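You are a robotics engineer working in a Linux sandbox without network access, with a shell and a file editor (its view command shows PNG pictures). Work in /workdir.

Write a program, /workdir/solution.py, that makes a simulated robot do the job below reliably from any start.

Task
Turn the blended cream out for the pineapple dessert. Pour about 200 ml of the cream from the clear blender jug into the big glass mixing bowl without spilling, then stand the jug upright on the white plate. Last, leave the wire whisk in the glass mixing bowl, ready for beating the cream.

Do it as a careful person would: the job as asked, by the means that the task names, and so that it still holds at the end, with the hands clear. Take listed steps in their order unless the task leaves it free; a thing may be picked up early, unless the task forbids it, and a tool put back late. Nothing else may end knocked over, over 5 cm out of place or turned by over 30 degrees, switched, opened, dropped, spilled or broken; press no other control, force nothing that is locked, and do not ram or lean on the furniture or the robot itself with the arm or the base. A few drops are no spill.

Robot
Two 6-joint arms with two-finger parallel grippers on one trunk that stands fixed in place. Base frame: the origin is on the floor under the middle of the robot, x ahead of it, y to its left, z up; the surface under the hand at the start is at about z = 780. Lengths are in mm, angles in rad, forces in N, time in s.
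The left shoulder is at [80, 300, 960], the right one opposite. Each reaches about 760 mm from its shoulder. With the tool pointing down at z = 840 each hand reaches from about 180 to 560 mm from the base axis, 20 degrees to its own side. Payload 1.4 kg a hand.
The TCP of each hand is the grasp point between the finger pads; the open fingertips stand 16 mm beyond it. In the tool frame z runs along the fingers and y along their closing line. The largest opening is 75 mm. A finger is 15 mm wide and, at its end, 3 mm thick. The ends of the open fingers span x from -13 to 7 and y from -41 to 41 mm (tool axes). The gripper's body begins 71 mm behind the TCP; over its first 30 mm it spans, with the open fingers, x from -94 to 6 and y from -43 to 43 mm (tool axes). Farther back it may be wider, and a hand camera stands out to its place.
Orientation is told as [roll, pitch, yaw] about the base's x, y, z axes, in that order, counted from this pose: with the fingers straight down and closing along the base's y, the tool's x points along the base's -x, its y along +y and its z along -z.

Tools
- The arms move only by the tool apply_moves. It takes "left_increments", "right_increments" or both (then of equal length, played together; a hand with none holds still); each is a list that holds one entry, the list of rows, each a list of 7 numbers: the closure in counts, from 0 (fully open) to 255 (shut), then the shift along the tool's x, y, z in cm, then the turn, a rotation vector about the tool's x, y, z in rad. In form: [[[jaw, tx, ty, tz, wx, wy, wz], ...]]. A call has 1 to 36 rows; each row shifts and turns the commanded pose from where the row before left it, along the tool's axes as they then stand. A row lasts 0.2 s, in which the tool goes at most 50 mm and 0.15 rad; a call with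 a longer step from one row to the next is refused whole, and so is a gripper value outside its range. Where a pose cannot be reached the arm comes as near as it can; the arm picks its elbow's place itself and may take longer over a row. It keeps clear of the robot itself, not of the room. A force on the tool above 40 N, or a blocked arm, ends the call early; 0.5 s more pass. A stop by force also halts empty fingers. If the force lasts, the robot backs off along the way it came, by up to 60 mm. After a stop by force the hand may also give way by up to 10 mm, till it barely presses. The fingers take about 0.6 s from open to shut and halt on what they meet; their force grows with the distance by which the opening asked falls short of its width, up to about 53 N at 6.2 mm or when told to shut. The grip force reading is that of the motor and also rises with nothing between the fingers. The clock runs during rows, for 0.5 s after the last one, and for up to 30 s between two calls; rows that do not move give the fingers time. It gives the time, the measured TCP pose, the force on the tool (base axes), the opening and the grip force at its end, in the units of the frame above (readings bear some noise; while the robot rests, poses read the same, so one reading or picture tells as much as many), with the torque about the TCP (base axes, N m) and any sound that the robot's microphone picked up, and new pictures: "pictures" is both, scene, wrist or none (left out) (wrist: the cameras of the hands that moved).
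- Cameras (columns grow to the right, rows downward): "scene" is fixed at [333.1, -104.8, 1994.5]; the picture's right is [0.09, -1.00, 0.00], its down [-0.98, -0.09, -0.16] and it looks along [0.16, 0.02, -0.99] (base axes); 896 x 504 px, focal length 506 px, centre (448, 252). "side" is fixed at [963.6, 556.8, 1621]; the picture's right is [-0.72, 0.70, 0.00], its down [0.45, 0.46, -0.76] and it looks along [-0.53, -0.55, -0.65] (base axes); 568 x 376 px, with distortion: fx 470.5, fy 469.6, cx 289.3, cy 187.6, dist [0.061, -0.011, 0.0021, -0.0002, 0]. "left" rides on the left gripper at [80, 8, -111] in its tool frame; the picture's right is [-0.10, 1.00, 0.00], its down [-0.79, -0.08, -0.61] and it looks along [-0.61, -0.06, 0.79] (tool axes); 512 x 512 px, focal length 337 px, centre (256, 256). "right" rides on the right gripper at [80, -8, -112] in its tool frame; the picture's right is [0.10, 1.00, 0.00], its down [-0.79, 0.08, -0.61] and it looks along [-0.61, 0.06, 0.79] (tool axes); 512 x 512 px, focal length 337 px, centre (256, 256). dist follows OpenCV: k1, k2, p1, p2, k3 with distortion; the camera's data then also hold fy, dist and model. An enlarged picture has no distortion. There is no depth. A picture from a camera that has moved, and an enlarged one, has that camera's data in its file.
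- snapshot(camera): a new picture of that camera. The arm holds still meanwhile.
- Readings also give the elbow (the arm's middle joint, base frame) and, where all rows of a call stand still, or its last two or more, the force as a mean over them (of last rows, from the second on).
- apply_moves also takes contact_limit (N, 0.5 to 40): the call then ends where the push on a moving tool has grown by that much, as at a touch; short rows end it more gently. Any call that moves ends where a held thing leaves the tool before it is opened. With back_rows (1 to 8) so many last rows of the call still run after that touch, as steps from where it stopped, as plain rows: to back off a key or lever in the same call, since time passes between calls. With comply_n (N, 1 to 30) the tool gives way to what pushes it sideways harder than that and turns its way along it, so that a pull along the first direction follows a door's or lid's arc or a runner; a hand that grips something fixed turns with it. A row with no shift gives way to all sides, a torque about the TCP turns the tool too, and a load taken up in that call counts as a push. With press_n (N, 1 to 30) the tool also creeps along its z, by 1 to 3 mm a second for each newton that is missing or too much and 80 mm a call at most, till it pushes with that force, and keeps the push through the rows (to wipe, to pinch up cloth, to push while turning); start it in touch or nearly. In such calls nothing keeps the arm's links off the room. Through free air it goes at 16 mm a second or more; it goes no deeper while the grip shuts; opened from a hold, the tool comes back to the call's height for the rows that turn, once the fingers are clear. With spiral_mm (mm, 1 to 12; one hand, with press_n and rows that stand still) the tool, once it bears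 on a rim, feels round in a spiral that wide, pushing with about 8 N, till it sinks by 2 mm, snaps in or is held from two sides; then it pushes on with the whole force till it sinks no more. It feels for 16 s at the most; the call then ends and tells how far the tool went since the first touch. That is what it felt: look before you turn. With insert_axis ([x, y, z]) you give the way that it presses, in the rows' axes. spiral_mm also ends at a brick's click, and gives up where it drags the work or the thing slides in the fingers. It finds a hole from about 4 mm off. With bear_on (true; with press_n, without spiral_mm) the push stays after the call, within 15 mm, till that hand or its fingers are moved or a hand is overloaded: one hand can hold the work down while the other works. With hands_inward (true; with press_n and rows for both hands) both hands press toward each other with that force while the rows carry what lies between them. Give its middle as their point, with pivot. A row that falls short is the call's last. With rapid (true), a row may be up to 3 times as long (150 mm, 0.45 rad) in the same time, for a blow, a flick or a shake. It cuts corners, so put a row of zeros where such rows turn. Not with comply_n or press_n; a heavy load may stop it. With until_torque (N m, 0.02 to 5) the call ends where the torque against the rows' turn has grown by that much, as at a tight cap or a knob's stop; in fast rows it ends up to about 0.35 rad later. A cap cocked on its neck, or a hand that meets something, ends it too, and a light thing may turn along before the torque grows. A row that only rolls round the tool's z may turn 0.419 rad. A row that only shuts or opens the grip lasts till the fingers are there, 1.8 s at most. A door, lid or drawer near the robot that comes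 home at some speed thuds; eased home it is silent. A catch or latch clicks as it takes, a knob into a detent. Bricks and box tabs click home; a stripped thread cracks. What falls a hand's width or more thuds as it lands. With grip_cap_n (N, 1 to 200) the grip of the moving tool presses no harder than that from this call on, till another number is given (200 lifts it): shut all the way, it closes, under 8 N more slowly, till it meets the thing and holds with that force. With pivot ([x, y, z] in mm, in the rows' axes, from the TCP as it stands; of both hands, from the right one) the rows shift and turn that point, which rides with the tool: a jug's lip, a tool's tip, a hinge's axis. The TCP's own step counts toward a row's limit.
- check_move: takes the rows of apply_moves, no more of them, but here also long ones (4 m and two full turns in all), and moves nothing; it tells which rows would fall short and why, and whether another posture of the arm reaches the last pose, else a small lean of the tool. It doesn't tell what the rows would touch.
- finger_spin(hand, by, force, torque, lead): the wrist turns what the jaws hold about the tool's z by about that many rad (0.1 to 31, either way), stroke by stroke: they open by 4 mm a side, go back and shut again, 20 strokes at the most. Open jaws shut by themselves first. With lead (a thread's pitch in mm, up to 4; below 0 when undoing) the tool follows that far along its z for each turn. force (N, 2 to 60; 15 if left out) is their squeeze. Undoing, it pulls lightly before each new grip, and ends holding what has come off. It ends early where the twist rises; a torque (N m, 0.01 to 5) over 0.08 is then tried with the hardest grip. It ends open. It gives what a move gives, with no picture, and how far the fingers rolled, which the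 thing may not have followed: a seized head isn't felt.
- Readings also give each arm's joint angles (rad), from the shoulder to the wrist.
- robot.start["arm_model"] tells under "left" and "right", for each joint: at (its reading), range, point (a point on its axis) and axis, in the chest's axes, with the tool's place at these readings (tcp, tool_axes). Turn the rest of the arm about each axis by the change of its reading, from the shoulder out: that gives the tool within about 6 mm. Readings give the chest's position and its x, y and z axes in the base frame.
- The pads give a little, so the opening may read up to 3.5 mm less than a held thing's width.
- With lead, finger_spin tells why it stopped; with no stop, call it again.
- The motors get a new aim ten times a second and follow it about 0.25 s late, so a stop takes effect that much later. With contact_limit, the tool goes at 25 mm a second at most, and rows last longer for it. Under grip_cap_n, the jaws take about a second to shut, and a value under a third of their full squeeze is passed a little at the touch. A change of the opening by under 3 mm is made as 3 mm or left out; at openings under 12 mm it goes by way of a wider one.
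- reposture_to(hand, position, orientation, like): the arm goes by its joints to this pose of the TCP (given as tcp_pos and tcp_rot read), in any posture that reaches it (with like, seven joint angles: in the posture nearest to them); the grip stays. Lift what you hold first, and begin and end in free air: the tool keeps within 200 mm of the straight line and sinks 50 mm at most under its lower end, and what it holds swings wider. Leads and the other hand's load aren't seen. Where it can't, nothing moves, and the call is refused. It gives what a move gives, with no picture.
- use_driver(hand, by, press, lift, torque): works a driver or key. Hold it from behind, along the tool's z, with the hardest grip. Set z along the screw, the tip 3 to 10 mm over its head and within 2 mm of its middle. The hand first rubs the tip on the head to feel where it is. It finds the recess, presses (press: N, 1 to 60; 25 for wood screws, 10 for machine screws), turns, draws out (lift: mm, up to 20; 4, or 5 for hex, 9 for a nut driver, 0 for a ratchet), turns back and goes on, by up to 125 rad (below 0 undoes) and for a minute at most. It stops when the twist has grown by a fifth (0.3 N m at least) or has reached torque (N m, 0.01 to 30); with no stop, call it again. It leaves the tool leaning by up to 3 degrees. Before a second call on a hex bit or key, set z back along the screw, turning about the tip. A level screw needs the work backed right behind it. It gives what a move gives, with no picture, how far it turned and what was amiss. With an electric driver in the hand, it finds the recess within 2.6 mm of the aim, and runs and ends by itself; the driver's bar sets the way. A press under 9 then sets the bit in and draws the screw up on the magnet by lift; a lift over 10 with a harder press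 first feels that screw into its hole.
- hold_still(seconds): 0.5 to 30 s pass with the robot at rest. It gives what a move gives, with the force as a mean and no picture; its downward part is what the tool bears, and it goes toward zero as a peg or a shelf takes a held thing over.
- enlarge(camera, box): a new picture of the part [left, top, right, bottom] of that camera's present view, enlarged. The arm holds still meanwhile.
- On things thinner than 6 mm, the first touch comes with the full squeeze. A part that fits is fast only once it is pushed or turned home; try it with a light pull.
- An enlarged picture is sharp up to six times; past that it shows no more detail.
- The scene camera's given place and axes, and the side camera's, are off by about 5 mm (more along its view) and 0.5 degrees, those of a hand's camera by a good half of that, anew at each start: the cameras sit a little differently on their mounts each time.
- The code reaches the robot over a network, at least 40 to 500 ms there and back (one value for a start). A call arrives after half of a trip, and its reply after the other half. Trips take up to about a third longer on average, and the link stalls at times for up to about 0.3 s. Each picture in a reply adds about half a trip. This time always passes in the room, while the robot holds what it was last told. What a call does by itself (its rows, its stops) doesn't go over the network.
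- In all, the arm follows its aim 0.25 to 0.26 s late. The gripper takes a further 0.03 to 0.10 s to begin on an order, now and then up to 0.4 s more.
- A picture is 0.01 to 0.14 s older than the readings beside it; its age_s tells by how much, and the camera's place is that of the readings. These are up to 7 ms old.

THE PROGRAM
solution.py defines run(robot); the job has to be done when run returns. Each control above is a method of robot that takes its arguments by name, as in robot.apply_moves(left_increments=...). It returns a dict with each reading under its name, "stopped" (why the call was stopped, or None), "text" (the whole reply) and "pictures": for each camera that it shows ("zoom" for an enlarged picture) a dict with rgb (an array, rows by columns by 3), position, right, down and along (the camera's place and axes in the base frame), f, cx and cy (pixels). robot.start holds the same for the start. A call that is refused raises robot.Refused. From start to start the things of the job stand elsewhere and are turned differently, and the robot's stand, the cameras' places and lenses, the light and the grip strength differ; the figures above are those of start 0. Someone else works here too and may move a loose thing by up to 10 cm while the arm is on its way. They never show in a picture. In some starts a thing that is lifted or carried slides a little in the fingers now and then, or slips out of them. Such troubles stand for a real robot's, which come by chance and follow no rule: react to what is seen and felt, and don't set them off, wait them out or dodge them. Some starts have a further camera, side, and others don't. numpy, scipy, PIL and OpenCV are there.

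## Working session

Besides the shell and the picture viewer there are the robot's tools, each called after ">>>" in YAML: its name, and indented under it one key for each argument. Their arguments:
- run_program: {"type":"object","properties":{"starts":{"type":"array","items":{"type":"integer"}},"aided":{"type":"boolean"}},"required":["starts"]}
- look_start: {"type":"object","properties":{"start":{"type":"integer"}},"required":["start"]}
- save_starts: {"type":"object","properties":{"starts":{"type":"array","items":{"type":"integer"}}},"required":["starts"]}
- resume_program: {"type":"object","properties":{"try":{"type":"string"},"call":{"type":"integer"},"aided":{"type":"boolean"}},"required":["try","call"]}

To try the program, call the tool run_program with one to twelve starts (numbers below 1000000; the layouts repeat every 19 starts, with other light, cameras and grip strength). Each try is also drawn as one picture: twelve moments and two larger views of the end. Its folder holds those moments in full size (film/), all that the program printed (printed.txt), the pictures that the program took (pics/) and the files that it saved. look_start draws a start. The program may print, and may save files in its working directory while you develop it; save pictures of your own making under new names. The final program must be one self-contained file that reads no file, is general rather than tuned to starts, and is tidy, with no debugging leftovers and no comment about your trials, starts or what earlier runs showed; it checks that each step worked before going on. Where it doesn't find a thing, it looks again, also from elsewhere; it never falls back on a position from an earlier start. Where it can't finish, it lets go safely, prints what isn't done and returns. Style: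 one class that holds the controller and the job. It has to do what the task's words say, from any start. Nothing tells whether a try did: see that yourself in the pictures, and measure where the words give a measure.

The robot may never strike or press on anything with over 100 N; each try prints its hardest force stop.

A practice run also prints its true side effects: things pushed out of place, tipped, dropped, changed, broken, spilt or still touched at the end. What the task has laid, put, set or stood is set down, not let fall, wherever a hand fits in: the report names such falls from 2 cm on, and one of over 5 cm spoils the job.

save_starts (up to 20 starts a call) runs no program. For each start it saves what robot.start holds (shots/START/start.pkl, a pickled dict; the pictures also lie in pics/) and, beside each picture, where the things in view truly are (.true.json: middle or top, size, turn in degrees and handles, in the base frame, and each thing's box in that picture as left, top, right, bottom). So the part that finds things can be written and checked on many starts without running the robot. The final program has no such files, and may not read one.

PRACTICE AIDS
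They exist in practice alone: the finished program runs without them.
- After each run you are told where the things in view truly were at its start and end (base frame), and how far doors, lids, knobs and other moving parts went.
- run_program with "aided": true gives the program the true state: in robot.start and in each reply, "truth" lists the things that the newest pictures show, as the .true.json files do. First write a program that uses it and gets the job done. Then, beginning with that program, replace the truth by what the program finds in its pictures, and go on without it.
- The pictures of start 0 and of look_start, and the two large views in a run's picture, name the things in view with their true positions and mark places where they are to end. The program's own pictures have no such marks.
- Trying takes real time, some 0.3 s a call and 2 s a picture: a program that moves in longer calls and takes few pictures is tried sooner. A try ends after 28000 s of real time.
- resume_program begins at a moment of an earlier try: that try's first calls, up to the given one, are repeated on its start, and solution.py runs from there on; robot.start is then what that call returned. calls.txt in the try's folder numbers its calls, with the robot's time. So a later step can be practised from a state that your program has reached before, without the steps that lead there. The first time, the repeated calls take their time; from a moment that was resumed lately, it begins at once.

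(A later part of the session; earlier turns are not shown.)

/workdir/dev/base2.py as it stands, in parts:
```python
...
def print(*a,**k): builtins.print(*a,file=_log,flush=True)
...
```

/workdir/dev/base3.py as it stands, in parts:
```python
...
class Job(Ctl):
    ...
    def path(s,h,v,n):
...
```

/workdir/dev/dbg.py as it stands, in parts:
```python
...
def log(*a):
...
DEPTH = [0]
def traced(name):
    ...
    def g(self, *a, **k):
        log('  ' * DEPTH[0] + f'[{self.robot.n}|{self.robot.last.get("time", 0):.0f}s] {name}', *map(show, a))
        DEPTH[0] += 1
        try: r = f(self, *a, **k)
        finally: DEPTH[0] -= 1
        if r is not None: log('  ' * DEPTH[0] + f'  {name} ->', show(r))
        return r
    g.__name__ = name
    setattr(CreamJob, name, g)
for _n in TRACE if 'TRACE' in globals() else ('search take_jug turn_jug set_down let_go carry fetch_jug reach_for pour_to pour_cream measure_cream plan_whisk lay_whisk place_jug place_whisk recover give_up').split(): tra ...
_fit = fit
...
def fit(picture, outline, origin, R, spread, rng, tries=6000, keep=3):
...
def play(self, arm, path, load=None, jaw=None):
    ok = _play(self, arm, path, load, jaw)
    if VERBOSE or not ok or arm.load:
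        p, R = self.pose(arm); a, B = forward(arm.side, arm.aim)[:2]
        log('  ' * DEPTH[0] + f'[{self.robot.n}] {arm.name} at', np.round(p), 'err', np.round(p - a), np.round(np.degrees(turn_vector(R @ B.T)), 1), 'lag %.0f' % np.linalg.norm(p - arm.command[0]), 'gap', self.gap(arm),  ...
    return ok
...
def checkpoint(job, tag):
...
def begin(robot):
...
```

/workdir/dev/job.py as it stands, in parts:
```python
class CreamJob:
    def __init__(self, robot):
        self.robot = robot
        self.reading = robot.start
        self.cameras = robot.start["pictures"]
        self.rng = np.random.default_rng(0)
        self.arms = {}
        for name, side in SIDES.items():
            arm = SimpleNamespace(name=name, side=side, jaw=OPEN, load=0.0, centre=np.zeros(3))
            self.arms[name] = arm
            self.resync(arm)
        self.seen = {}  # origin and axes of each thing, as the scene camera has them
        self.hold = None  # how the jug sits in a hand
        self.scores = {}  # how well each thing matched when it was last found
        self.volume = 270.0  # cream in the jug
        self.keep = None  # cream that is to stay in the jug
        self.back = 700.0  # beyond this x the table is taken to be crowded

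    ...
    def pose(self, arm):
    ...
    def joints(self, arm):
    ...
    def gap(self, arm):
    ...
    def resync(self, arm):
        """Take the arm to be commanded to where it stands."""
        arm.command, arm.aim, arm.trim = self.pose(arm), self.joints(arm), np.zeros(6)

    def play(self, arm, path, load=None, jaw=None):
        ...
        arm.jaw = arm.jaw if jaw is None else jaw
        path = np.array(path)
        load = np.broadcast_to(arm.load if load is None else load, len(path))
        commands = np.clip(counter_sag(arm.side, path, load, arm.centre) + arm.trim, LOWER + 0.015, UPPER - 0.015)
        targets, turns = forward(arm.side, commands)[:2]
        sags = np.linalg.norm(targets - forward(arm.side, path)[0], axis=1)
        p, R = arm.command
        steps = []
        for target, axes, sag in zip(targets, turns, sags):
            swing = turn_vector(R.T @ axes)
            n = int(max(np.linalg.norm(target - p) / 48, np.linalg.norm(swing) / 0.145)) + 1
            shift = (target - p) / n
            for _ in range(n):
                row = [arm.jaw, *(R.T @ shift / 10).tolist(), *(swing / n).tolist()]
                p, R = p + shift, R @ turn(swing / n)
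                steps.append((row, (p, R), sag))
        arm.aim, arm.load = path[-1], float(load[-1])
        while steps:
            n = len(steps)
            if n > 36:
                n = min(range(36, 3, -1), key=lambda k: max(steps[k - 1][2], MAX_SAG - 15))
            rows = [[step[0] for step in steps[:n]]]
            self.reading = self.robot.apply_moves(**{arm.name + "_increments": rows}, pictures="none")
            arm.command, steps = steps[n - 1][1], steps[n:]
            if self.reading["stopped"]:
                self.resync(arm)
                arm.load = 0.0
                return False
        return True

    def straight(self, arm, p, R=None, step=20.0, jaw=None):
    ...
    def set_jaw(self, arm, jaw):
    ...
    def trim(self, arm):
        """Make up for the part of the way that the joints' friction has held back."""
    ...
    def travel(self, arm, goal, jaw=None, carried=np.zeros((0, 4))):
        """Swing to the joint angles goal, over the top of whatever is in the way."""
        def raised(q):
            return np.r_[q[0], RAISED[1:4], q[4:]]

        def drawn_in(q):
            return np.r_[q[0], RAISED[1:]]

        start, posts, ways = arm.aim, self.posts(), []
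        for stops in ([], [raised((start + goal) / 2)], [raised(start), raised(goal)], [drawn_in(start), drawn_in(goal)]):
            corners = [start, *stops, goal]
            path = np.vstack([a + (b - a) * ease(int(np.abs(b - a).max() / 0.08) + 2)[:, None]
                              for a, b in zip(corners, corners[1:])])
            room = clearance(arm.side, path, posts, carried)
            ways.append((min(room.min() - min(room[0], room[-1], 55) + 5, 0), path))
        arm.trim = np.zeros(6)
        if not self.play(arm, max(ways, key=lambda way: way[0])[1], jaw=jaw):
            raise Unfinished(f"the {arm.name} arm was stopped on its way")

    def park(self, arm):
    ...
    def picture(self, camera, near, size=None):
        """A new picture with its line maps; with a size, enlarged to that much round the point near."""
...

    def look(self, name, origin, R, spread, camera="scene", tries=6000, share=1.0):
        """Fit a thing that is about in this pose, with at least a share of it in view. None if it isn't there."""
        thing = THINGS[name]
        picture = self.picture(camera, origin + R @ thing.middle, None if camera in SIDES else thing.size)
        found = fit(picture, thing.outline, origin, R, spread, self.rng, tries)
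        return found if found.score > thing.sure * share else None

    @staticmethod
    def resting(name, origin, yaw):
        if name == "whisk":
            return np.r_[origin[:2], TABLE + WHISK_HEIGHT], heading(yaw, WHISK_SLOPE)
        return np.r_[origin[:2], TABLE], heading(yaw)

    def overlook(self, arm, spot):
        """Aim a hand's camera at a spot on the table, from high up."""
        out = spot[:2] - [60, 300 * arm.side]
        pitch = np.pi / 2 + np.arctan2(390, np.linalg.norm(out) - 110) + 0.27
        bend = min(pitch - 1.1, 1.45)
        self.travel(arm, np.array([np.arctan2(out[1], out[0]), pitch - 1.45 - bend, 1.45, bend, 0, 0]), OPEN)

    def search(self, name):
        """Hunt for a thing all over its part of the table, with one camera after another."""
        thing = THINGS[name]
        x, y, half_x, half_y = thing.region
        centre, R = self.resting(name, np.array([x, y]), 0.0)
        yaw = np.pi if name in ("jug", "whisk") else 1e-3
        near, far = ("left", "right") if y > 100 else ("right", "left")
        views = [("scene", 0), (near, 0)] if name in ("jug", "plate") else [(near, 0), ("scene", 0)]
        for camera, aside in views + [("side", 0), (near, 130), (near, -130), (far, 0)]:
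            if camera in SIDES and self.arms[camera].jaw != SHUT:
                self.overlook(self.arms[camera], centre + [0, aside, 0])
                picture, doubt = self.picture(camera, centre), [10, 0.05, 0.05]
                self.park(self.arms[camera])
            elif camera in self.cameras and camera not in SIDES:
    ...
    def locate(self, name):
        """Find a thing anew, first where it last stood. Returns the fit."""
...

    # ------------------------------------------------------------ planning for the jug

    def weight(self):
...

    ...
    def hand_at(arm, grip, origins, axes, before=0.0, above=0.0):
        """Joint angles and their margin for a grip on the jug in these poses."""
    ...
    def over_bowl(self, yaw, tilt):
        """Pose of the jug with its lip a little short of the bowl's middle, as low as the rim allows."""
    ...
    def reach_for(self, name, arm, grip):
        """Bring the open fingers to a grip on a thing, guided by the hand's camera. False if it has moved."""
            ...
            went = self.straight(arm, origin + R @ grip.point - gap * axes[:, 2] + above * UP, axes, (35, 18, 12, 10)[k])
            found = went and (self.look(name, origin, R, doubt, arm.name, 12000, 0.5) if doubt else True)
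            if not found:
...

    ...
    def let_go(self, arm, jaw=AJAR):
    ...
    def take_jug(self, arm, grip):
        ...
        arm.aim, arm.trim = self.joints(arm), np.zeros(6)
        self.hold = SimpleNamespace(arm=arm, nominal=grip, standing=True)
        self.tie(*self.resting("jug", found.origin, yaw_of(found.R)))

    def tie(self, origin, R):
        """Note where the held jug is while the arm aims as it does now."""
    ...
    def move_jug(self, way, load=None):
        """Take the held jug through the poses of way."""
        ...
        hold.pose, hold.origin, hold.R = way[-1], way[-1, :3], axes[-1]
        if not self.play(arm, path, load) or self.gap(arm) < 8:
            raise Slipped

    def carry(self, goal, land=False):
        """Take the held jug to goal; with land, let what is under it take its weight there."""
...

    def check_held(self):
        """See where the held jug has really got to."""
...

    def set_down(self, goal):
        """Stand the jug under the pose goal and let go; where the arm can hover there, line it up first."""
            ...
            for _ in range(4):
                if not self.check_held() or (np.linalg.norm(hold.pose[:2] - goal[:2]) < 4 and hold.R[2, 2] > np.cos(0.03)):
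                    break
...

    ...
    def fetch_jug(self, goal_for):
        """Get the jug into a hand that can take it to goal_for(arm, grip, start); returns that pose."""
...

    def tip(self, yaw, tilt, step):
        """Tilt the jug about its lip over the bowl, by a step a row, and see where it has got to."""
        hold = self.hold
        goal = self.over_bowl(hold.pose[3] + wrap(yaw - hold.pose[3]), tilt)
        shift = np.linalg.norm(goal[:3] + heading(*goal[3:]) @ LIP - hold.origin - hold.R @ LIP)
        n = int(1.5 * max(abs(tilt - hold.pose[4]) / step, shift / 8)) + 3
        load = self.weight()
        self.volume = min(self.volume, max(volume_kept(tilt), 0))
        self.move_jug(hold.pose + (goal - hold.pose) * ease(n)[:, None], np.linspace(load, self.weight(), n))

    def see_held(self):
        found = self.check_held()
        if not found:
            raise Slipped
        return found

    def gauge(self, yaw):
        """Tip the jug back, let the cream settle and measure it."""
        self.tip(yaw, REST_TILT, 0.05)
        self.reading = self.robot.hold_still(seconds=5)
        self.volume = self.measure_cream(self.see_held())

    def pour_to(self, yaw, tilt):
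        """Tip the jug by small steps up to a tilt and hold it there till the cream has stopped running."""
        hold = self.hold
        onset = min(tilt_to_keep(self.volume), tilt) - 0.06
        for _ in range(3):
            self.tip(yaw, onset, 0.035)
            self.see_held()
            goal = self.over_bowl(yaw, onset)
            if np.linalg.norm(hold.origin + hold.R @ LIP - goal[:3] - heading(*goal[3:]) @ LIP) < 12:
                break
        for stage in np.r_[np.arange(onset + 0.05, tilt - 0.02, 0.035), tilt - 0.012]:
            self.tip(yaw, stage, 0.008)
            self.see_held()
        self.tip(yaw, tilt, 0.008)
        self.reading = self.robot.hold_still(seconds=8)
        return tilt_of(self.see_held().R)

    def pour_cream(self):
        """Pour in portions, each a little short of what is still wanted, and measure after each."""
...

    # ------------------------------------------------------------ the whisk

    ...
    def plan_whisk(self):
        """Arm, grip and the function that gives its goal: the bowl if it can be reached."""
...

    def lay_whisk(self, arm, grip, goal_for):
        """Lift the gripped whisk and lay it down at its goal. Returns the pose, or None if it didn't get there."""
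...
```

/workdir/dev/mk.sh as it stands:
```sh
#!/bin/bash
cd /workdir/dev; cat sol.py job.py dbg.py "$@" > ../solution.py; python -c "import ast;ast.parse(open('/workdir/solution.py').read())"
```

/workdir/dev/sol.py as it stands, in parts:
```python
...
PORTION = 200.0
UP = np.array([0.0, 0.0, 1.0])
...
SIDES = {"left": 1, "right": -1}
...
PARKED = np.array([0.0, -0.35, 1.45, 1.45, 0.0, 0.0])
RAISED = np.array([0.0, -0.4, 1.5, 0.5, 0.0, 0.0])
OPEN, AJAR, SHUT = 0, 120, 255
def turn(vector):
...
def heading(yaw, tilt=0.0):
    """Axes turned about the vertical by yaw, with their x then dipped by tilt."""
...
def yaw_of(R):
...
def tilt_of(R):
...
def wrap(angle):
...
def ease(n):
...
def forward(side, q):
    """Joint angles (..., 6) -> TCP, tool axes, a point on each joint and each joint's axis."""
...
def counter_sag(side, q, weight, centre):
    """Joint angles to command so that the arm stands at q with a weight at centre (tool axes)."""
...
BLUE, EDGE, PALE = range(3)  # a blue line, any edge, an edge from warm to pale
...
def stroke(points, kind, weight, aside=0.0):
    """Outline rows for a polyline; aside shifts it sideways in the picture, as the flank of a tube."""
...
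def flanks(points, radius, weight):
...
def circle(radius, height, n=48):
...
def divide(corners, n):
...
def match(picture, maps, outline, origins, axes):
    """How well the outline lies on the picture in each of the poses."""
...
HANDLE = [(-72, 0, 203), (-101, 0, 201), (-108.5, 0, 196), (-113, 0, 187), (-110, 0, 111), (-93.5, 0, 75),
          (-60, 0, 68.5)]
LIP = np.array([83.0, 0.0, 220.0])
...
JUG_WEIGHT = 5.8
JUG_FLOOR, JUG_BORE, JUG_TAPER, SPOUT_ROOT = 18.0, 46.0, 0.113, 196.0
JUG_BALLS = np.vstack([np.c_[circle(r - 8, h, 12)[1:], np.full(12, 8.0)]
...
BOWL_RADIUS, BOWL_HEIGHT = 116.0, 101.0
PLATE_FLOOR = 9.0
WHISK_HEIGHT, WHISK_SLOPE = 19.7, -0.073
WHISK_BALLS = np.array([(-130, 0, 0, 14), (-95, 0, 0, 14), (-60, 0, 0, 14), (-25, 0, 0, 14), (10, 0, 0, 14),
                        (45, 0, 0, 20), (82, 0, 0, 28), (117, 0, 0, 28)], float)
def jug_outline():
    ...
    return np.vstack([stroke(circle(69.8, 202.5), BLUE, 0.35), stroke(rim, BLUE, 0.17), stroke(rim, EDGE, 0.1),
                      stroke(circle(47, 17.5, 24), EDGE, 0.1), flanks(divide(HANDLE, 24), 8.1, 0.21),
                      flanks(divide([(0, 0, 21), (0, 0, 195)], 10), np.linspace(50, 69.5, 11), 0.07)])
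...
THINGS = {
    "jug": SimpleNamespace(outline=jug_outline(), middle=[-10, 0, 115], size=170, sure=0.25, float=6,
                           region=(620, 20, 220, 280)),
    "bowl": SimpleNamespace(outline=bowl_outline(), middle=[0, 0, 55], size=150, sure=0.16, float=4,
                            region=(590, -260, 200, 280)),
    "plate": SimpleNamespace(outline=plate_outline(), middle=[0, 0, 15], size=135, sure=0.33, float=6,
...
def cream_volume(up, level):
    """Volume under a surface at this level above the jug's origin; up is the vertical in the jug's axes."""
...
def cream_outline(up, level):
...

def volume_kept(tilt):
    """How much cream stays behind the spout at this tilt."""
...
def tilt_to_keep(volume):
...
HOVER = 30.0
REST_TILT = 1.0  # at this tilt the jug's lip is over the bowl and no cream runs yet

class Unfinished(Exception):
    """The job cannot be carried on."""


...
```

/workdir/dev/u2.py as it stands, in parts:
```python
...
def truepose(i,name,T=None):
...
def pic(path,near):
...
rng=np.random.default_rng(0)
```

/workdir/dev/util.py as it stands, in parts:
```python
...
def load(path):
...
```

```bash
cd /workdir; tail -n +28 runs/028_start5/log.txt | cut -c1-170
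```

```text
  [27|60s] carry [363 -106 899 y-35.0 t57.3]
    [28] right at [ 427. -129. 1094.] err [1. 1. 8.] [-0.4 -2.   0.1] lag 36 gap 15.0 F [-1.4, 1.3, -6.4]
  [29] fit jug f1566 (354 -101 912 y-36.0 t59.5 s0.3) 0.331 d [-16.  -1.  -1.] [ 1.   2.2 -0.2]
  [30] right at [ 431. -129. 1086.] err [ 1.  1. 10.] [ 0.1 -2.  -0.3] lag 34 gap 14.9 F [1.2, 0.5, -4.1]
  [32] fit jug f1566 (364 -106 897 y-35.0 t57.2 s0.4) 0.319 d [ 2.  1. -0.] [ 0.3 -0.1  0.3]
  [32|78s] measure_cream (364 -106 897 y-35.0 t57.2 s0.4) 0.319
    measure_cream -> 292.65
  [33] fit bowl f2073 (572 -255 777 y0.8 t0.2 s0.2) 0.230 d [ 0. -2. -3.] [0.2 0.2 0.8]
  [33|78s] search bowl
    [34] fit bowl f915 (573 -256 777 y-0.0 t0.3 s-0.6) 0.269 d [-17.   4.  -3.] [-0.6  0.3 -0. ]
    [35] fit bowl f2053 (571 -253 780 y0.0 t0.5 s0.3) 0.226 d [-1.  4. -0.] [0.3 0.5 0. ]
    search -> (571 -253 780 y0.0 t0.5 s0.3) 0.226
  [35|78s] pour_to -0.61 1.32
    [36] right at [ 444. -141. 1086.] err [-2.  1.  3.] [-0.3 -1.4 -0.2] lag 38 gap 14.9 F [-3.1, 1.1, -8.5]
    [37] fit jug f1566 (353 -106 914 y-34.5 t66.4 s-0.6) 0.294 d [-0. -4. -5.] [-0.7  1.  -0.3]
    [38] right at [ 454. -145. 1093.] err [-2.  1.  4.] [-0.2 -1.6  0. ] lag 37 gap 14.9 F [-5.6, 1.6, -8.1]
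    [39] fit jug f1566 (361 -106 921 y-35.6 t67.9 s0.4) 0.316 d [2. 1. 1.] [ 0.7 -0.4  0.2]
    [40] right at [ 457. -146. 1093.] err [-3.  1.  2.] [-0.1 -1.   0.1] lag 36 gap 14.9 F [-4.6, 0.4, -7.2]
    [41] fit jug f1566 (357 -107 924 y-34.5 t71.0 s-0.3) 0.313 d [ 3. -3. -2.] [-0.5  0.7 -0.2]
    [42] right at [ 461. -147. 1099.] err [-3.  2.  2.] [-0.3 -1.4  0.2] lag 33 gap 14.9 F [-4.2, 1.2, -8.7]
    [43] fit jug f1566 (361 -109 927 y-35.2 t71.3 s-0.3) 0.306 d [ 6. -2.  2.] [ 0.1 -1.  -0.4]
    [44] right at [ 466. -150. 1103.] err [-2.  1.  2.] [-0.3 -1.3 -0.1] lag 31 gap 14.9 F [-5.3, 0.8, -6.9]
    [45] fit jug f1566 (359 -105 941 y-35.0 t74.9 s0.0) 0.300 d [-4.  0.  0.] [0.  0.6 0. ]
    [46] right at [ 467. -150. 1102.] err [-2.  2.  4.] [-0.3 -1.2 -0.1] lag 28 gap 14.9 F [-3.9, 0.4, -6.8]
    [47] fit jug f1566 (360 -106 939 y-34.9 t74.7 s-0.1) 0.304 d [-1. -0.  0.] [-0.2 -0.1 -0. ]
    [48] right at [ 469. -151. 1101.] err [-2.  2.  3.] [-0.2 -1.2 -0. ] lag 28 gap 14.9 F [-3.7, 1.1, -6.4]
    [50] fit jug f1566 (361 -104 941 y-35.0 t75.4 s0.8) 0.300 d [-1.  3.  0.] [ 0.2 -0.1  0.7]
    pour_to -> 1.32
  [51] right at [ 436. -129. 1088.] err [ 4. -2.  4.] [ 0.1 -1.8 -0.1] lag 34 gap 14.9 F [3.4, -1.1, -7.1]
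  [53] fit jug f1577 (369 -109 901 y-35.2 t56.7 s0.2) 0.322 d [1. 3. 6.] [ 0.3 -0.6  0. ]
  [53|135s] measure_cream (369 -109 901 y-35.2 t56.7 s0.2) 0.322
    measure_cream -> 109.92
  [54] fit bowl f2073 (573 -254 777 y-1.1 t0.3 s0.3) 0.178 d [ 1.  1. -3.] [ 0.3  0.3 -1.9]
  [54|135s] pour_to -0.61 1.33
    [55] right at [ 459. -146. 1096.] err [-2.  2.  4.] [-0.3 -1.2  0.1] lag 27 gap 14.9 F [-4.3, -0.1, -6.7]
    [56] fit jug f1566 (354 -105 929 y-35.0 t72.9 s-0.7) 0.303 d [ 2. -4. -6.] [-0.3  0.4 -0.7]
    [57] right at [ 470. -153. 1101.] err [-3.  1.  3.] [-0.3 -1.2 -0.3] lag 27 gap 14.9 F [-5.1, 0.5, -6.2]
    [58] fit jug f1566 (359 -106 944 y-34.9 t76.2 s-0.2) 0.304 d [-4. -1. -0.] [-0.1  0.6 -0.1]
    [59] right at [ 472. -153. 1099.] err [-3.  1.  3.] [-0.3 -0.8 -0.2] lag 27 gap 14.9 F [-7.3, 0.9, -6.1]
    [61] fit jug f1566 (363 -106 940 y-34.7 t76.3 s0.7) 0.297 d [2. 0. 1.] [-0.1 -0.1  0.7]
    pour_to -> 1.33
  [62] right at [ 439. -126. 1090.] err [ 5. -1.  5.] [-0.1 -1.7 -0.1] lag 33 gap 14.9 F [2.6, 0.2, -3.8]
  [64] fit jug f1566 (373 -106 902 y-35.1 t56.2 s0.1) 0.345 d [1. 6. 7.] [ 0.1 -1.1  0.1]
  [64|171s] measure_cream (373 -106 902 y-35.1 t56.2 s0.1) 0.345
    measure_cream -> 88.66
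  pour_cream -> True
CHECKPOINT 0 call 64
[64|171s] place_jug
  [64|171s] fetch_jug plate_goal
    [64|171s] set_down [525 -25 810 y-100.0 t-0.0]
      [64|171s] carry [525 -25 810 y-100.0 t-0.0]
        [65] right at [562.  86. 976.] err [ 1. -3. 10.] [ 0.2 -0.2  0.1] lag 30 gap 14.9 F [-4.3, -5.4, -6.5]
      [66] fit jug f1577 (532 -31 809 y-99.9 t-1.5 s0.1) 0.397 d [ 5.  8. -1.] [ 0.1 -1.5  0.1]
      [67] right at [556.  89. 971.] err [ 3. -1.  1.] [-0.6 -0.1  0.1] lag 38 gap 14.9 F [3.0, 2.9, -6.2]
      [68] fit jug f1577 (522 -26 804 y-100.2 t-1.4 s-1.0) 0.385 d [ 1. -3. -6.] [-1.  -1.4 -0.4]
      [69|189s] let_go right
    [77] fit jug f1612 (520 -14 776 y-100.9 t-0.3 s-0.7) 0.432 d [-10.  -7.  -4.] [-0.7 -0.3 -0.7]
    [78] fit bowl f2073 (570 -250 783 y2.1 t0.5 s0.6) 0.240 d [-3.  3.  3.] [0.6 0.5 3.2]
    [79] fit plate f1979 (454 323 780 y0.5 t-0.1 s-0.0) 0.722 d [-0. -0.  0.] [-0.  -0.1  0.5]
    [80] fit whisk f1544 (402 -27 799 y-89.3 t-4.0 s-0.2) 0.410 d [-1.  0. -1.] [-0.2  0.1  0.2]
    [80|206s] take_jug left HANDLE_GRIPS0
      [80|206s] reach_for jug left HANDLE_GRIPS0
        [82] fit jug f1600 (520 -13 778 y-100.9 t-0.3 s-0.3) 0.367 d [-1.  0. -2.] [-0.3 -0.3 -0. ]
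        [84] fit jug f337 (530 -23 807 y-100.3 t-2.3 s3.5) 0.286 d [ 7. 12. 17.] [ 3.5 -2.2  0.5]
        [86] fit jug f337 (527 -22 805 y-101.0 t-2.5 s3.9) 0.225 d [-1. -4. -1.] [ 0.3 -0.3 -0.7]
        reach_for -> True
      [90] fit jug f1600 (521 -17 776 y-101.8 t0.1 s-0.2) 0.386 d [ 3.  2. -4.] [-0.2  0.1 -0.9]
    fetch_jug -> [454 323 819 y-105.0 t-0.0]
  [90|234s] set_down [454 323 819 y-105.0 t-0.0]
    [90|234s] carry [454 323 819 y-105.0 t-0.0]
      [91] left at [489. 427. 996.] err [-1. -1.  2.] [ 0.  -0.2  0.5] lag 31 gap 15.0 F [-2.9, -1.8, -4.5]
    [92] fit jug f1369 (465 315 833 y-103.7 t-2.5 s1.6) 0.418 d [ 5. 12. 14.] [ 1.7 -2.5  1.3]
    [93] left at [484. 430. 986.] err [3. 1. 1.] [-0.5 -0.2  0.3] lag 31 gap 15.0 F [3.2, 1.3, -6.7]
    [94] fit jug f1369 (456 323 819 y-104.3 t-0.8 s0.3) 0.430 d [-1.  2. -0.] [ 0.3 -0.8 -0.6]
    [95|253s] let_go left
  [103] fit jug f1423 (450 324 785 y-104.1 t0.0 s0.1) 0.438 d [-0. -4. -4.] [0.1 0.  0.2]
  place_jug -> True
CHECKPOINT 1 call 103
[103|271s] place_whisk
  [104] fit bowl f2053 (572 -250 783 y1.5 t-0.2 s1.0) 0.240 d [2. 1. 3.] [ 1.  -0.2 -0.6]
  [105] fit whisk f1555 (401 -29 800 y-89.5 t-4.7 s-0.1) 0.415 d [ 1. -0. -0.] [-0.1 -0.5 -0.1]
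  [105|271s] plan_whisk
    plan_whisk -> (right, WHISK_GRIPS5, bowl_goal)
  [105|271s] reach_for whisk right WHISK_GRIPS5
    [108] fit whisk f337 (410 -9 773 y-87.8 t-7.6 s-2.7) 0.268 d [-23.   9. -35.] [-2.6 -3.5  2. ]
    [110] fit whisk f337 (405 -10 781 y-87.8 t-3.3 s-0.6) 0.257 d [ 1. -5. 13.] [-0.6  0.9 -0. ]
    reach_for -> True
  [113|294s] lay_whisk right WHISK_GRIPS5 bowl_goal
    [117] fit bowl f2053 (570 -250 783 y-0.1 t0.4 s0.6) 0.218 d [-2. -1.  3.] [ 0.6  0.4 -1.6]
    [120] fit whisk f1555 (576 -284 912 y122.0 t29.7 s-17.4) 0.272 d [19.  5. 10.] [-3.7  0.6  2.4]
    lay_whisk -> ([590.26, -300.58, 863.67], <3x3>)
  [122|321s] let_go right
  [130] fit whisk f1624 (599 -305 866 y118.0 t25.9 s-20.4) 0.387 d [-7. -6. -3.] [-4.6 -2.1 -2.3]
  place_whisk -> True
CHECKPOINT 2 call 130
```

View /workdir/runs/028_start5/film.png

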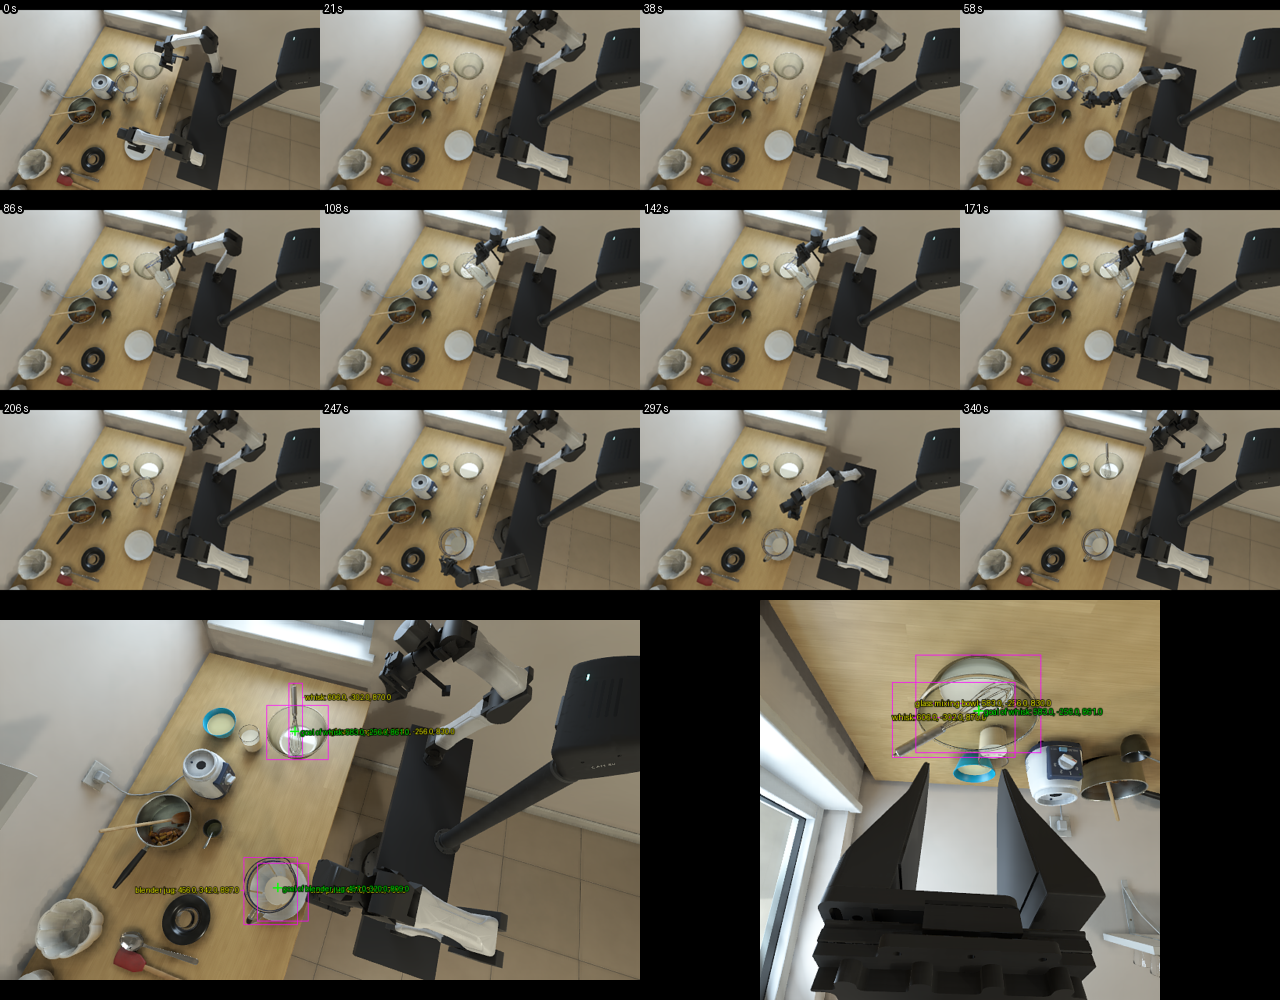

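```bash
cd /workdir; ls -la --time-style=full-iso runs/028_start5 | cut -c30-; ls -la --time-style=full-iso runs/028_start5/pics | sed -n '4p;$p' | cut -c30-; cd dev; cat >> u2.py <<'E'
def runfits(run):
    """fits logged in a run, each with its picture path"""
    F=pickle.load(open(f'/workdir/runs/{run}/fits.pkl','rb')); P=[p for p in sorted(glob.glob(f'/workdir/runs/{run}/pics/*.png')) if not p.split('/')[-1].startswith('000')]
    return F,P
E
python - <<'E'
exec(open('u2.py').read())
F,P=runfits('028_start5'); print(len(F),len(P))
# ring scan for the jug over many good fits
rs=np.arange(38,80,.5); hs=np.arange(-6,30,.5); acc=[]
for f,p in zip(F,P):
    if f[1]=='jug' and 'zoom' in p and f[7]>.29:
        c=pic(p,f[5]); acc.append(np.array([[match(c,c['maps'][2],stroke(circle(r,h,96),EDGE,1.),f[5][None],f[6][None])[0] for r in rs[:30]] for h in hs]))
for i in range(12):
    oj,Rj=truepose(i,'jug'); c=pic(f'../runs/021_start{i}/pics/008_zoom',oj); f=fit(c,THINGS['jug'].outline,oj,Rj,[15,15,15,.008,.008,.1],rng)
    acc+=[np.array([[match(c,c['maps'][2],stroke(circle(r,h,96),EDGE,1.),f.origin[None],f.R[None])[0] for r in rs[:30]] for h in hs])]*2
from scipy.ndimage import maximum_filter
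A=np.mean(acc,0)
for a,b in zip(*np.where((A==maximum_filter(A,5))&(A>.08))): print(rs[b],hs[a],round(A[a,b],3))
E
```

```text
4096 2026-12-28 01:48:57.516970087 +0000 .
4096 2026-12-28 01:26:45.736921411 +0000 ..
2767 1970-01-01 00:00:00.000000000 +0000 calls.txt
6069 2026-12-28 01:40:41.851404164 +0000 ck_0.pkl
4761 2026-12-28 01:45:16.436902388 +0000 ck_1.pkl
4610 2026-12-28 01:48:16.489995696 +0000 ck_2.pkl
4096 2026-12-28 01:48:57.492970086 +0000 film
7592 1970-01-01 00:00:00.000000000 +0000 film.png
8697 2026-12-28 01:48:16.484968587 +0000 fits.pkl
8718 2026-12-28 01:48:16.489995696 +0000 log.txt
4096 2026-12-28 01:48:15.157963085 +0000 pics
   0 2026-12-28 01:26:46.066635791 +0000 printed.txt
7993 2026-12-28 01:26:45.745216550 +0000 solution.py
95 1970-01-01 00:00:00.000000000 +0000 000_left.json
21 1970-01-01 00:00:00.000000000 +0000 163_zoom.png
51 51
46.5 -3.5 0.209
47.0 17.5 0.182
```

```bash
cd /workdir/dev; cat > t7.py <<'E'
exec(open('u2.py').read())
import re
F,P=runfits('026_start5'); P=[p for p in P if 'zoom' in p][-len(F):]
reads=[float(x) for x in re.findall(r'read tilt ([\d.]+)',open('../runs/026_start5/log.txt').read())]
sel=[0,1,2,5,8,11,14,17,20]
C=[pic(P[k],F[k][5]) for k in sel]
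def polish(c,M,f,n=3):
    for _ in range(n): f=fit(c,M,f.origin,f.R,[3,3,3,.01,.01,.01],rng,1000,1)
    return f
def outline(wb=0.0,wf=.07):
    rim = circle(73.8 + 9 * np.exp(-(wrap(np.linspace(0, 2 * np.pi, 65)) / 0.22) ** 2), 220, 64)
    return np.vstack([stroke(circle(69.8, 202.5), BLUE, 0.35), stroke(rim, BLUE, 0.17), stroke(rim, EDGE, 0.1),
                      stroke(circle(47, 17.5, 32), EDGE, 0.1), stroke(circle(46.5,-3.5,32),EDGE,wb+1e-9), flanks(divide(HANDLE, 24), 8.1, 0.21),
                      flanks(divide([(0, 0, 21), (0, 0, 195)], 16), np.linspace(50, 69.5, 17), wf)])
for name,M in (('old',outline()),('base',outline(.1)),('base+fl',outline(.12,.15))):
    T=[];t0=time.time()
    for k,c in zip(sel,C):
        row=[]
        for s in range(4):
            o=F[k][5]+rng.normal(size=3)*4; R=turn(rng.normal(size=3)*.015)@F[k][6]
            f=fit(c,M,o,R,[12,12,14,.06,.06,.06],rng,8000); row.append([np.degrees(tilt_of(f.R))-reads[k],f.score,*(f.origin+f.R@LIP-F[k][5]-F[k][6]@LIP)])
        T.append(row)
    T=np.array(T); print(name,'mean',T[...,0].mean().round(2),'sd within',T.std(1,ddof=1).mean(0),'sd all',T[...,0].std().round(2),T[...,0].mean(1),round(time.time()-t0))
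E
python t7.py
```

```text
old mean 1.24 sd within [0.04 0.   0.21 0.32 0.41] sd all 0.33 [2.1  1.19 1.11 1.04 0.96 0.95 1.22 1.28 1.33] 26
base mean 1.28 sd within [0.03 0.   0.1  0.28 0.27] sd all 0.36 [2.2  1.3  1.17 1.16 0.92 0.91 1.31 1.23 1.27] 24
base+fl mean 1.22 sd within [0.02 0.   0.09 0.15 0.21] sd all 0.38 [2.2  1.29 1.23 1.16 0.9  0.9  0.84 1.16 1.26] 25
```

```bash
cd /workdir/dev; python - <<'E'
s=open('sol.py').read()
s=s.replace("stroke(circle(47, 17.5, 24), EDGE, 0.1), flanks(divide(HANDLE, 24), 8.1, 0.21),","stroke(circle(47, 17.5, 32), EDGE, 0.08), stroke(circle(46.5, -3.5, 32), EDGE, 0.08),\n                      flanks(divide(HANDLE, 24), 8.1, 0.19),")
s=s.replace("46.0, 0.113, 196.0","46.0, 0.113, 188.0").replace("PLATE_FLOOR = 9.0","PLATE_FLOOR = 7.0")
s=s[:s.index('\n\nclass Unfinished')]
open('sol.py','w').write(s)

s=open('job.py').read()
s=s.replace("raise Unfinished","raise RuntimeError")
s=s.replace('''arm = SimpleNamespace(name=name, side=side, jaw=OPEN, load=0.0, centre=np.zeros(3))''','''arm = SimpleNamespace(name=name, side=side, jaw=OPEN, load=0.0, centre=np.zeros(3))''')
s=s.replace('''        """Take the arm to be commanded to where it stands."""
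        arm.command, arm.aim, arm.trim = self.pose(arm), self.joints(arm), np.zeros(6)
''','''        """Work out from where the arm stands, with its load, what it is commanded to."""
        arm.aim, arm.trim = self.joints(arm), np.zeros(6)
        arm.command = forward(arm.side, counter_sag(arm.side, arm.aim, arm.load, arm.centre))[:2]
''')
s=s.replace("for target, axes, sag in zip(targets, turns, sags):","for target, axes, sag, weight in zip(targets, turns, sags, load):")
s=s.replace("steps.append((row, (p, R), sag))","steps.append((row, (p, R), sag, weight))")
s=s.replace("        arm.aim, arm.load = path[-1], float(load[-1])\n","        arm.aim = path[-1]\n")
s=s.replace('''            arm.command, steps = steps[n - 1][1], steps[n:]
            if self.reading["stopped"]:
                self.resync(arm)
                arm.load = 0.0
''','''            arm.command, arm.load, steps = steps[n - 1][1], steps[n - 1][3], steps[n:]
            if self.reading["stopped"]:
                self.resync(arm)
''')
# look with zoom for hand cameras
s=s.replace('''camera="scene", tries=6000, share=1.0):''','''camera="scene", tries=6000, share=1.0, enlarge=True):''')
s=s.replace("None if camera in SIDES else thing.size)","thing.size if enlarge else None)")
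s=s.replace("self.look(name, origin, R, doubt, arm.name, 12000, 0.5)","self.look(name, origin, R, doubt, arm.name, 12000, 0.5, False)")
a=s.index('    @staticmethod\n    def measure_cream'); b=s.index('    # ------------------------------------------------------------ planning for the jug')
s=s[:a]+'''    @staticmethod
    def measure_cream(jugs, up=None):
        """Volume of the cream at rest in the jug, from its shore line in one or more fitted pictures."""
        grid, total = np.arange(15.0, 450.0), 0.0
        for jug in jugs:
            vertical = jug.R[2] if up is None else up
            levels = np.arange(-20.0, 90.0, 0.2)
            volumes = np.array([cream_volume(vertical, level) for level in levels])
            levels, volumes = levels[volumes > 10], volumes[volumes > 10]
            signs = [match(jug.picture, jug.picture["maps"][2], cream_outline(vertical, level),
                           jug.origin[None], jug.R[None])[0] for level in levels]
            total = total + np.interp(grid, volumes, np.convolve(signs, np.hanning(7), "same"))
        return float(grid[total.argmax()])

    def measure_standing(self):
        """Read the level in the standing jug with the scene camera and with both hands' cameras."""
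        jugs = [self.locate("jug")]
        origin, R = self.seen["jug"]
        for arm in self.arms.values():
            self.overlook(arm, origin)
            rough = self.look("jug", origin, R, [25, 25, 15, 0.05, 0.05, 0.05], arm.name, 20000, 0.6, False)
            jugs.append(rough and self.look("jug", rough.origin, rough.R, [4, 4, 4, 0.02, 0.02, 0.02], arm.name, share=0.6))
            self.park(arm)
        return self.measure_cream(filter(None, jugs), UP)

'''+s[b:]
s=s.replace("self.hold = SimpleNamespace(arm=arm, nominal=grip, standing=True)\n        self.tie(*self.resting(\"jug\", found.origin, yaw_of(found.R)))",
"self.hold = SimpleNamespace(name=\"jug\", arm=arm, nominal=grip, standing=True)\n        self.tie(*self.resting(\"jug\", found.origin, yaw_of(found.R)))\n        self.hold.home = self.hold.pose")
a=s.index('        if not self.play(arm, path, load) or self.gap(arm) < 8:'); b=s.index('    def carry')
s=s[:a]+'''        went = self.play(arm, path, load)
        if self.gap(arm) < 8:
            self.let_go(arm)
            raise RuntimeError("the jug has slipped out of the fingers")
        if not went:
            p, axes = forward(arm.side, arm.aim)[:2]
            R = axes @ hold.grip.axes.T
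            self.tie(p - hold.offset - R @ hold.grip.point, R)
            raise RuntimeError("the arm with the jug was stopped")

'''+s[b:]
a=s.index('    def check_held'); b=s.index('    def set_down')
s=s[:a]+'''    def see_held(self, tie=True):
        """See where the held jug has really got to."""
        hold = self.hold
        for spread, tries in (([12, 12, 14, 0.06, 0.06, 0.06], 8000), ([30, 30, 30, 0.2, 0.2, 0.2], 60000)):
            found = self.look("jug", hold.origin, hold.R, spread, tries=tries, share=0.7)
            if found:
                if tie:
                    self.tie(found.origin, found.R)
                return found
        return None

'''+s[b:]
s=s.replace("if not self.check_held() or","if not self.see_held() or")
a=s.index('    def tip(self'); b=s.index('    # ------------------------------------------------------------ the whisk')
s=s[:a]+'''    def tip(self, yaw, tilt, step):
        """Tilt the jug about its lip over the bowl, by about a step a row."""
        hold = self.hold
        goal = self.over_bowl(hold.pose[3] + wrap(yaw - hold.pose[3]), tilt)
        shift = np.linalg.norm(lip_of(goal) - lip_of(hold.pose))
        n = int(1.5 * max(abs(tilt - hold.pose[4]) / step, shift / 8)) + 3
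        load = self.weight()
        self.volume = min(self.volume, volume_kept(tilt))
        self.move_jug(hold.pose + (goal - hold.pose) * ease(n)[:, None], np.linspace(load, self.weight(), n))

    def watch_lip(self, yaw, tie):
        """The jug as it is seen over the bowl, and how far its lip is from where it belongs."""
        found = self.see_held(tie)
        if not found:
            self.tip(yaw, REST_TILT, 0.05)
            raise RuntimeError("the jug does not show over the bowl")
        return found, np.linalg.norm(found.origin + found.R @ LIP - lip_of(self.over_bowl(yaw, tilt_of(found.R))))

    def pour_to(self, yaw, tilt):
        """Tip the jug by small steps up to a tilt and let the cream run. Returns the tilt that was reached."""
        hold = self.hold
        onset = min(tilt_to_keep(self.volume), tilt) - 0.05
        for k in range(4):
            self.tip(yaw, onset - 0.02, 0.035)
            self.watch_lip(yaw, True)
            self.tip(yaw, onset, 0.02)
            found, astray = self.watch_lip(yaw, False)
            if astray < 14:
                break
        for _ in range(12):
            missing = tilt - tilt_of(found.R)
            if missing < 0.004 or astray > 35:
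                break
            self.tip(yaw, hold.pose[4] + (min(missing - 0.008, 0.04) if missing > 0.02 else missing), 0.008)
            found, astray = self.watch_lip(yaw, False)
        if astray < 35:
            self.reading = self.robot.hold_still(seconds=7)
        return tilt_of(found.R)

    def gauge(self, yaw):
        """Tip the jug back, let the cream settle and measure what is left."""
        self.tip(yaw, REST_TILT, 0.05)
        self.reading = self.robot.hold_still(seconds=4)
        self.volume = self.measure_cream([self.watch_lip(yaw, True)[0]])

    def pour_cream(self):
        """Pour in portions, each a little short of what is still wanted, and measure after each."""
        if self.keep is None:
            self.volume = self.measure_standing()
            self.keep = max(self.volume - PORTION - 3, 20)
        goal = self.fetch_jug(self.pouring_goal)
        self.carry(goal)
        yaw, tilt = goal[3], tilt_to_keep(self.keep) - 0.02
        self.watch_lip(yaw, True)
        for _ in range(5):
            before = self.seen["bowl"][0]
            self.locate("bowl")
            if np.linalg.norm(self.seen["bowl"][0] - before) > 20:
                raise RuntimeError("the bowl has been moved")
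            reached = self.pour_to(yaw, tilt)
            self.gauge(yaw)
            if self.volume < self.keep + 8:
                return
            tilt = reached + min(tilt_to_keep(self.keep) - tilt_to_keep(self.volume), 0.05)
        raise RuntimeError("too little cream has come out")

    # ------------------------------------------------------------ the jug on the plate

    def on_plate(self):
        jug, plate = self.locate("jug"), self.locate("plate")
        return np.linalg.norm((jug.origin - plate.origin)[:2]) < 30

    def place_jug(self):
        if self.hold or not self.on_plate():
            self.set_down(self.fetch_jug(self.plate_goal))
            if not self.on_plate():
                raise RuntimeError("the jug does not stand in the middle of the plate")

'''+s[b:]
a=s.index('    def lay_whisk')
s=s[:a]+'''    def carry_whisk(self, origin, R):
        """Bring the held whisk to hover over this pose."""
        arm, grip = self.hold.arm, self.hold.grip
        carried = np.c_[(WHISK_BALLS[:, :3] - grip.point) @ grip.axes, WHISK_BALLS[:, 3]]
        arm.trim = np.zeros(6)
        if self.hold.standing:
            self.hold.standing = False
            self.straight(arm, self.pose(arm)[0] + 70 * UP, step=12)
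        if self.gap(arm) > 12:
            self.travel(arm, self.hand_at(arm, grip, origin, R, 0, 110)[0], carried=carried)
        if self.gap(arm) <= 12:
            self.let_go(arm)
            raise RuntimeError("the whisk has slipped out of the fingers")

    def lay_whisk(self, origin, R):
        """Lower the hovering whisk into this pose and let go."""
        arm = self.hold.arm
        aim = origin + R @ self.hold.grip.point
        self.straight(arm, aim + 55 * UP, step=12)
        self.trim(arm)
        self.set_jaw(arm, SHUT)
        found = self.look("whisk", origin + 50 * UP, R, [14, 14, 3, 0.05, 0.05, 0.06], tries=12000, share=0.7)
        if found:
            aim[:2] += np.clip(origin - found.origin, -30, 30)[:2]
        self.straight(arm, aim + 35 * UP, step=8)
        self.straight(arm, aim - 8 * UP, step=5)
        self.let_go(arm)

    def take_whisk(self):
        self.locate("whisk")
        arm, grip, goal_for = self.plan_whisk()
        if not self.reach_for("whisk", arm, grip):
            self.park(arm)
            raise RuntimeError("the whisk has been moved")
        self.set_jaw(arm, SHUT)
        if not 14 < self.gap(arm) < 24:
            self.let_go(arm)
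            raise RuntimeError("the fingers have missed the whisk's handle")
        self.hold = SimpleNamespace(name="whisk", arm=arm, grip=grip, goal_for=goal_for, standing=True,
                                    home=self.seen.pop("whisk"))

    def place_whisk(self):
        self.locate("bowl")
        if not self.hold:
            self.take_whisk()
        hold, bowl = self.hold, self.seen["bowl"][0]
        goal = hold.goal_for(hold.arm, hold.grip)
        if not goal:
            self.put_back()
            raise RuntimeError("the whisk cannot be brought to the bowl")
        self.carry_whisk(*goal)
        if np.linalg.norm(self.locate("bowl").origin[:2] - bowl[:2]) > 15:
            raise RuntimeError("the bowl has been moved")
        self.lay_whisk(*goal)
        if hold.goal_for == self.table_goal:
            raise RuntimeError("the whisk has only been passed on to the other hand")
        if not self.look("whisk", *goal, [20, 20, 6, 0.1, 0.1, 0.2], tries=30000, share=0.7):
            raise RuntimeError("the whisk does not lie in the bowl")

    # ------------------------------------------------------------ the job

    def survey(self):
        """Take the hands out of the view and find the jug."""
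        for arm in self.arms.values():
            self.straight(arm, arm.command[0] + [-40, 0, 70], step=45, jaw=AJAR)
            self.play(arm, arm.aim + (PARKED - arm.aim) * ease(12)[:, None])
        self.back = max(self.back, self.locate("jug").origin[0] + 50)

    def put_back(self):
        """Return what is in a hand to where it was taken from."""
        if self.hold and self.hold.name == "jug":
            self.set_down(self.hold.home + [0, 0, HOVER, 0, 0])
        elif self.hold:
            self.carry_whisk(*self.hold.home)
            self.lay_whisk(*self.hold.home)

    def achieve(self, step):
        """Try a step until it has worked. Returns what went wrong last if it never does."""
        for _ in range(5):
            try:
                return step()
            except (RuntimeError, self.robot.Refused) as error:
                trouble = str(error)
        return trouble

    def run(self):
        steps = [(self.survey, "finding the jug"), (self.pour_cream, "pouring the cream"),
                 (self.place_jug, "standing the jug on the plate"), (self.place_whisk, "leaving the whisk in the bowl"),
                 (self.place_jug, "checking that the jug still stands on the plate")]
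        for k, (step, _) in enumerate(steps):
            trouble = self.achieve(step)
            if trouble:
                self.achieve(self.put_back)
                print(f"Stopped because {trouble}. Not done: {', '.join(title for _, title in steps[k:])}.")
                return
        print("The cream is poured, the jug stands on the plate and the whisk lies in the bowl.")
'''
open('job.py','w').write(s)
s=open('sol.py').read()
s=s.replace('''def volume_kept''','''def lip_of(pose):
    """Where the lip is for a pose (x, y, z, yaw, tilt) of the jug."""
    return pose[:3] + heading(*pose[3:]) @ LIP


def volume_kept''')
open('sol.py','w').write(s)
s=open('dbg.py').read()
s=s.replace("pour_to pour_cream measure_cream plan_whisk","pour_to pour_cream measure_cream plan_whisk measure_standing take_whisk put_back")
s=s.replace("""        try: r = f(self, *a, **k)
        finally""","""        try: r = f(self, *a, **k)
        except RuntimeError as e:
            if DEPTH[0] == 1: log('  !! RAISED', e)
            raise
        finally""")
s=s.replace("if VERBOSE or not ok or arm.load:","if VERBOSE or not ok or arm.load or (self.pose(arm)[0][2] < 1000 and len(path) and arm.aim is not None):")
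s+='''
_mc = CreamJob.measure_cream
def measure_cream(self, jugs, up=None):
    jugs = list(jugs)
    if len(jugs) > 1: log('   each', [_mc(self, [j], up) for j in jugs])
    return _mc(self, jugs, up)
CreamJob.measure_cream = measure_cream
'''
open('dbg.py','w').write(s)
E
cat > f3.py <<'E'
_ach=CreamJob.achieve
def achieve(self,step):
    r=_ach(self,step); checkpoint(self,step.__name__); return r
CreamJob.achieve=achieve
@guarded
def run(robot):
    j=begin(robot); j.run()
    if not j.hold:
        log('FINAL keep',j.keep,'wedge',j.volume,'upright',j.measure_standing())
        j.locate('bowl')
E
./mk.sh f3.py; cat > stub.py <<'E'
import sys,pickle,types
src=open('/workdir/solution.py').read(); import os; os.chdir('/tmp'); exec(src)
print('loads ok')
E
python stub.py; python -m pyflakes ../solution.py 2>&1 | head
```

```text
loads ok
python3.13: No module named pyflakes
```

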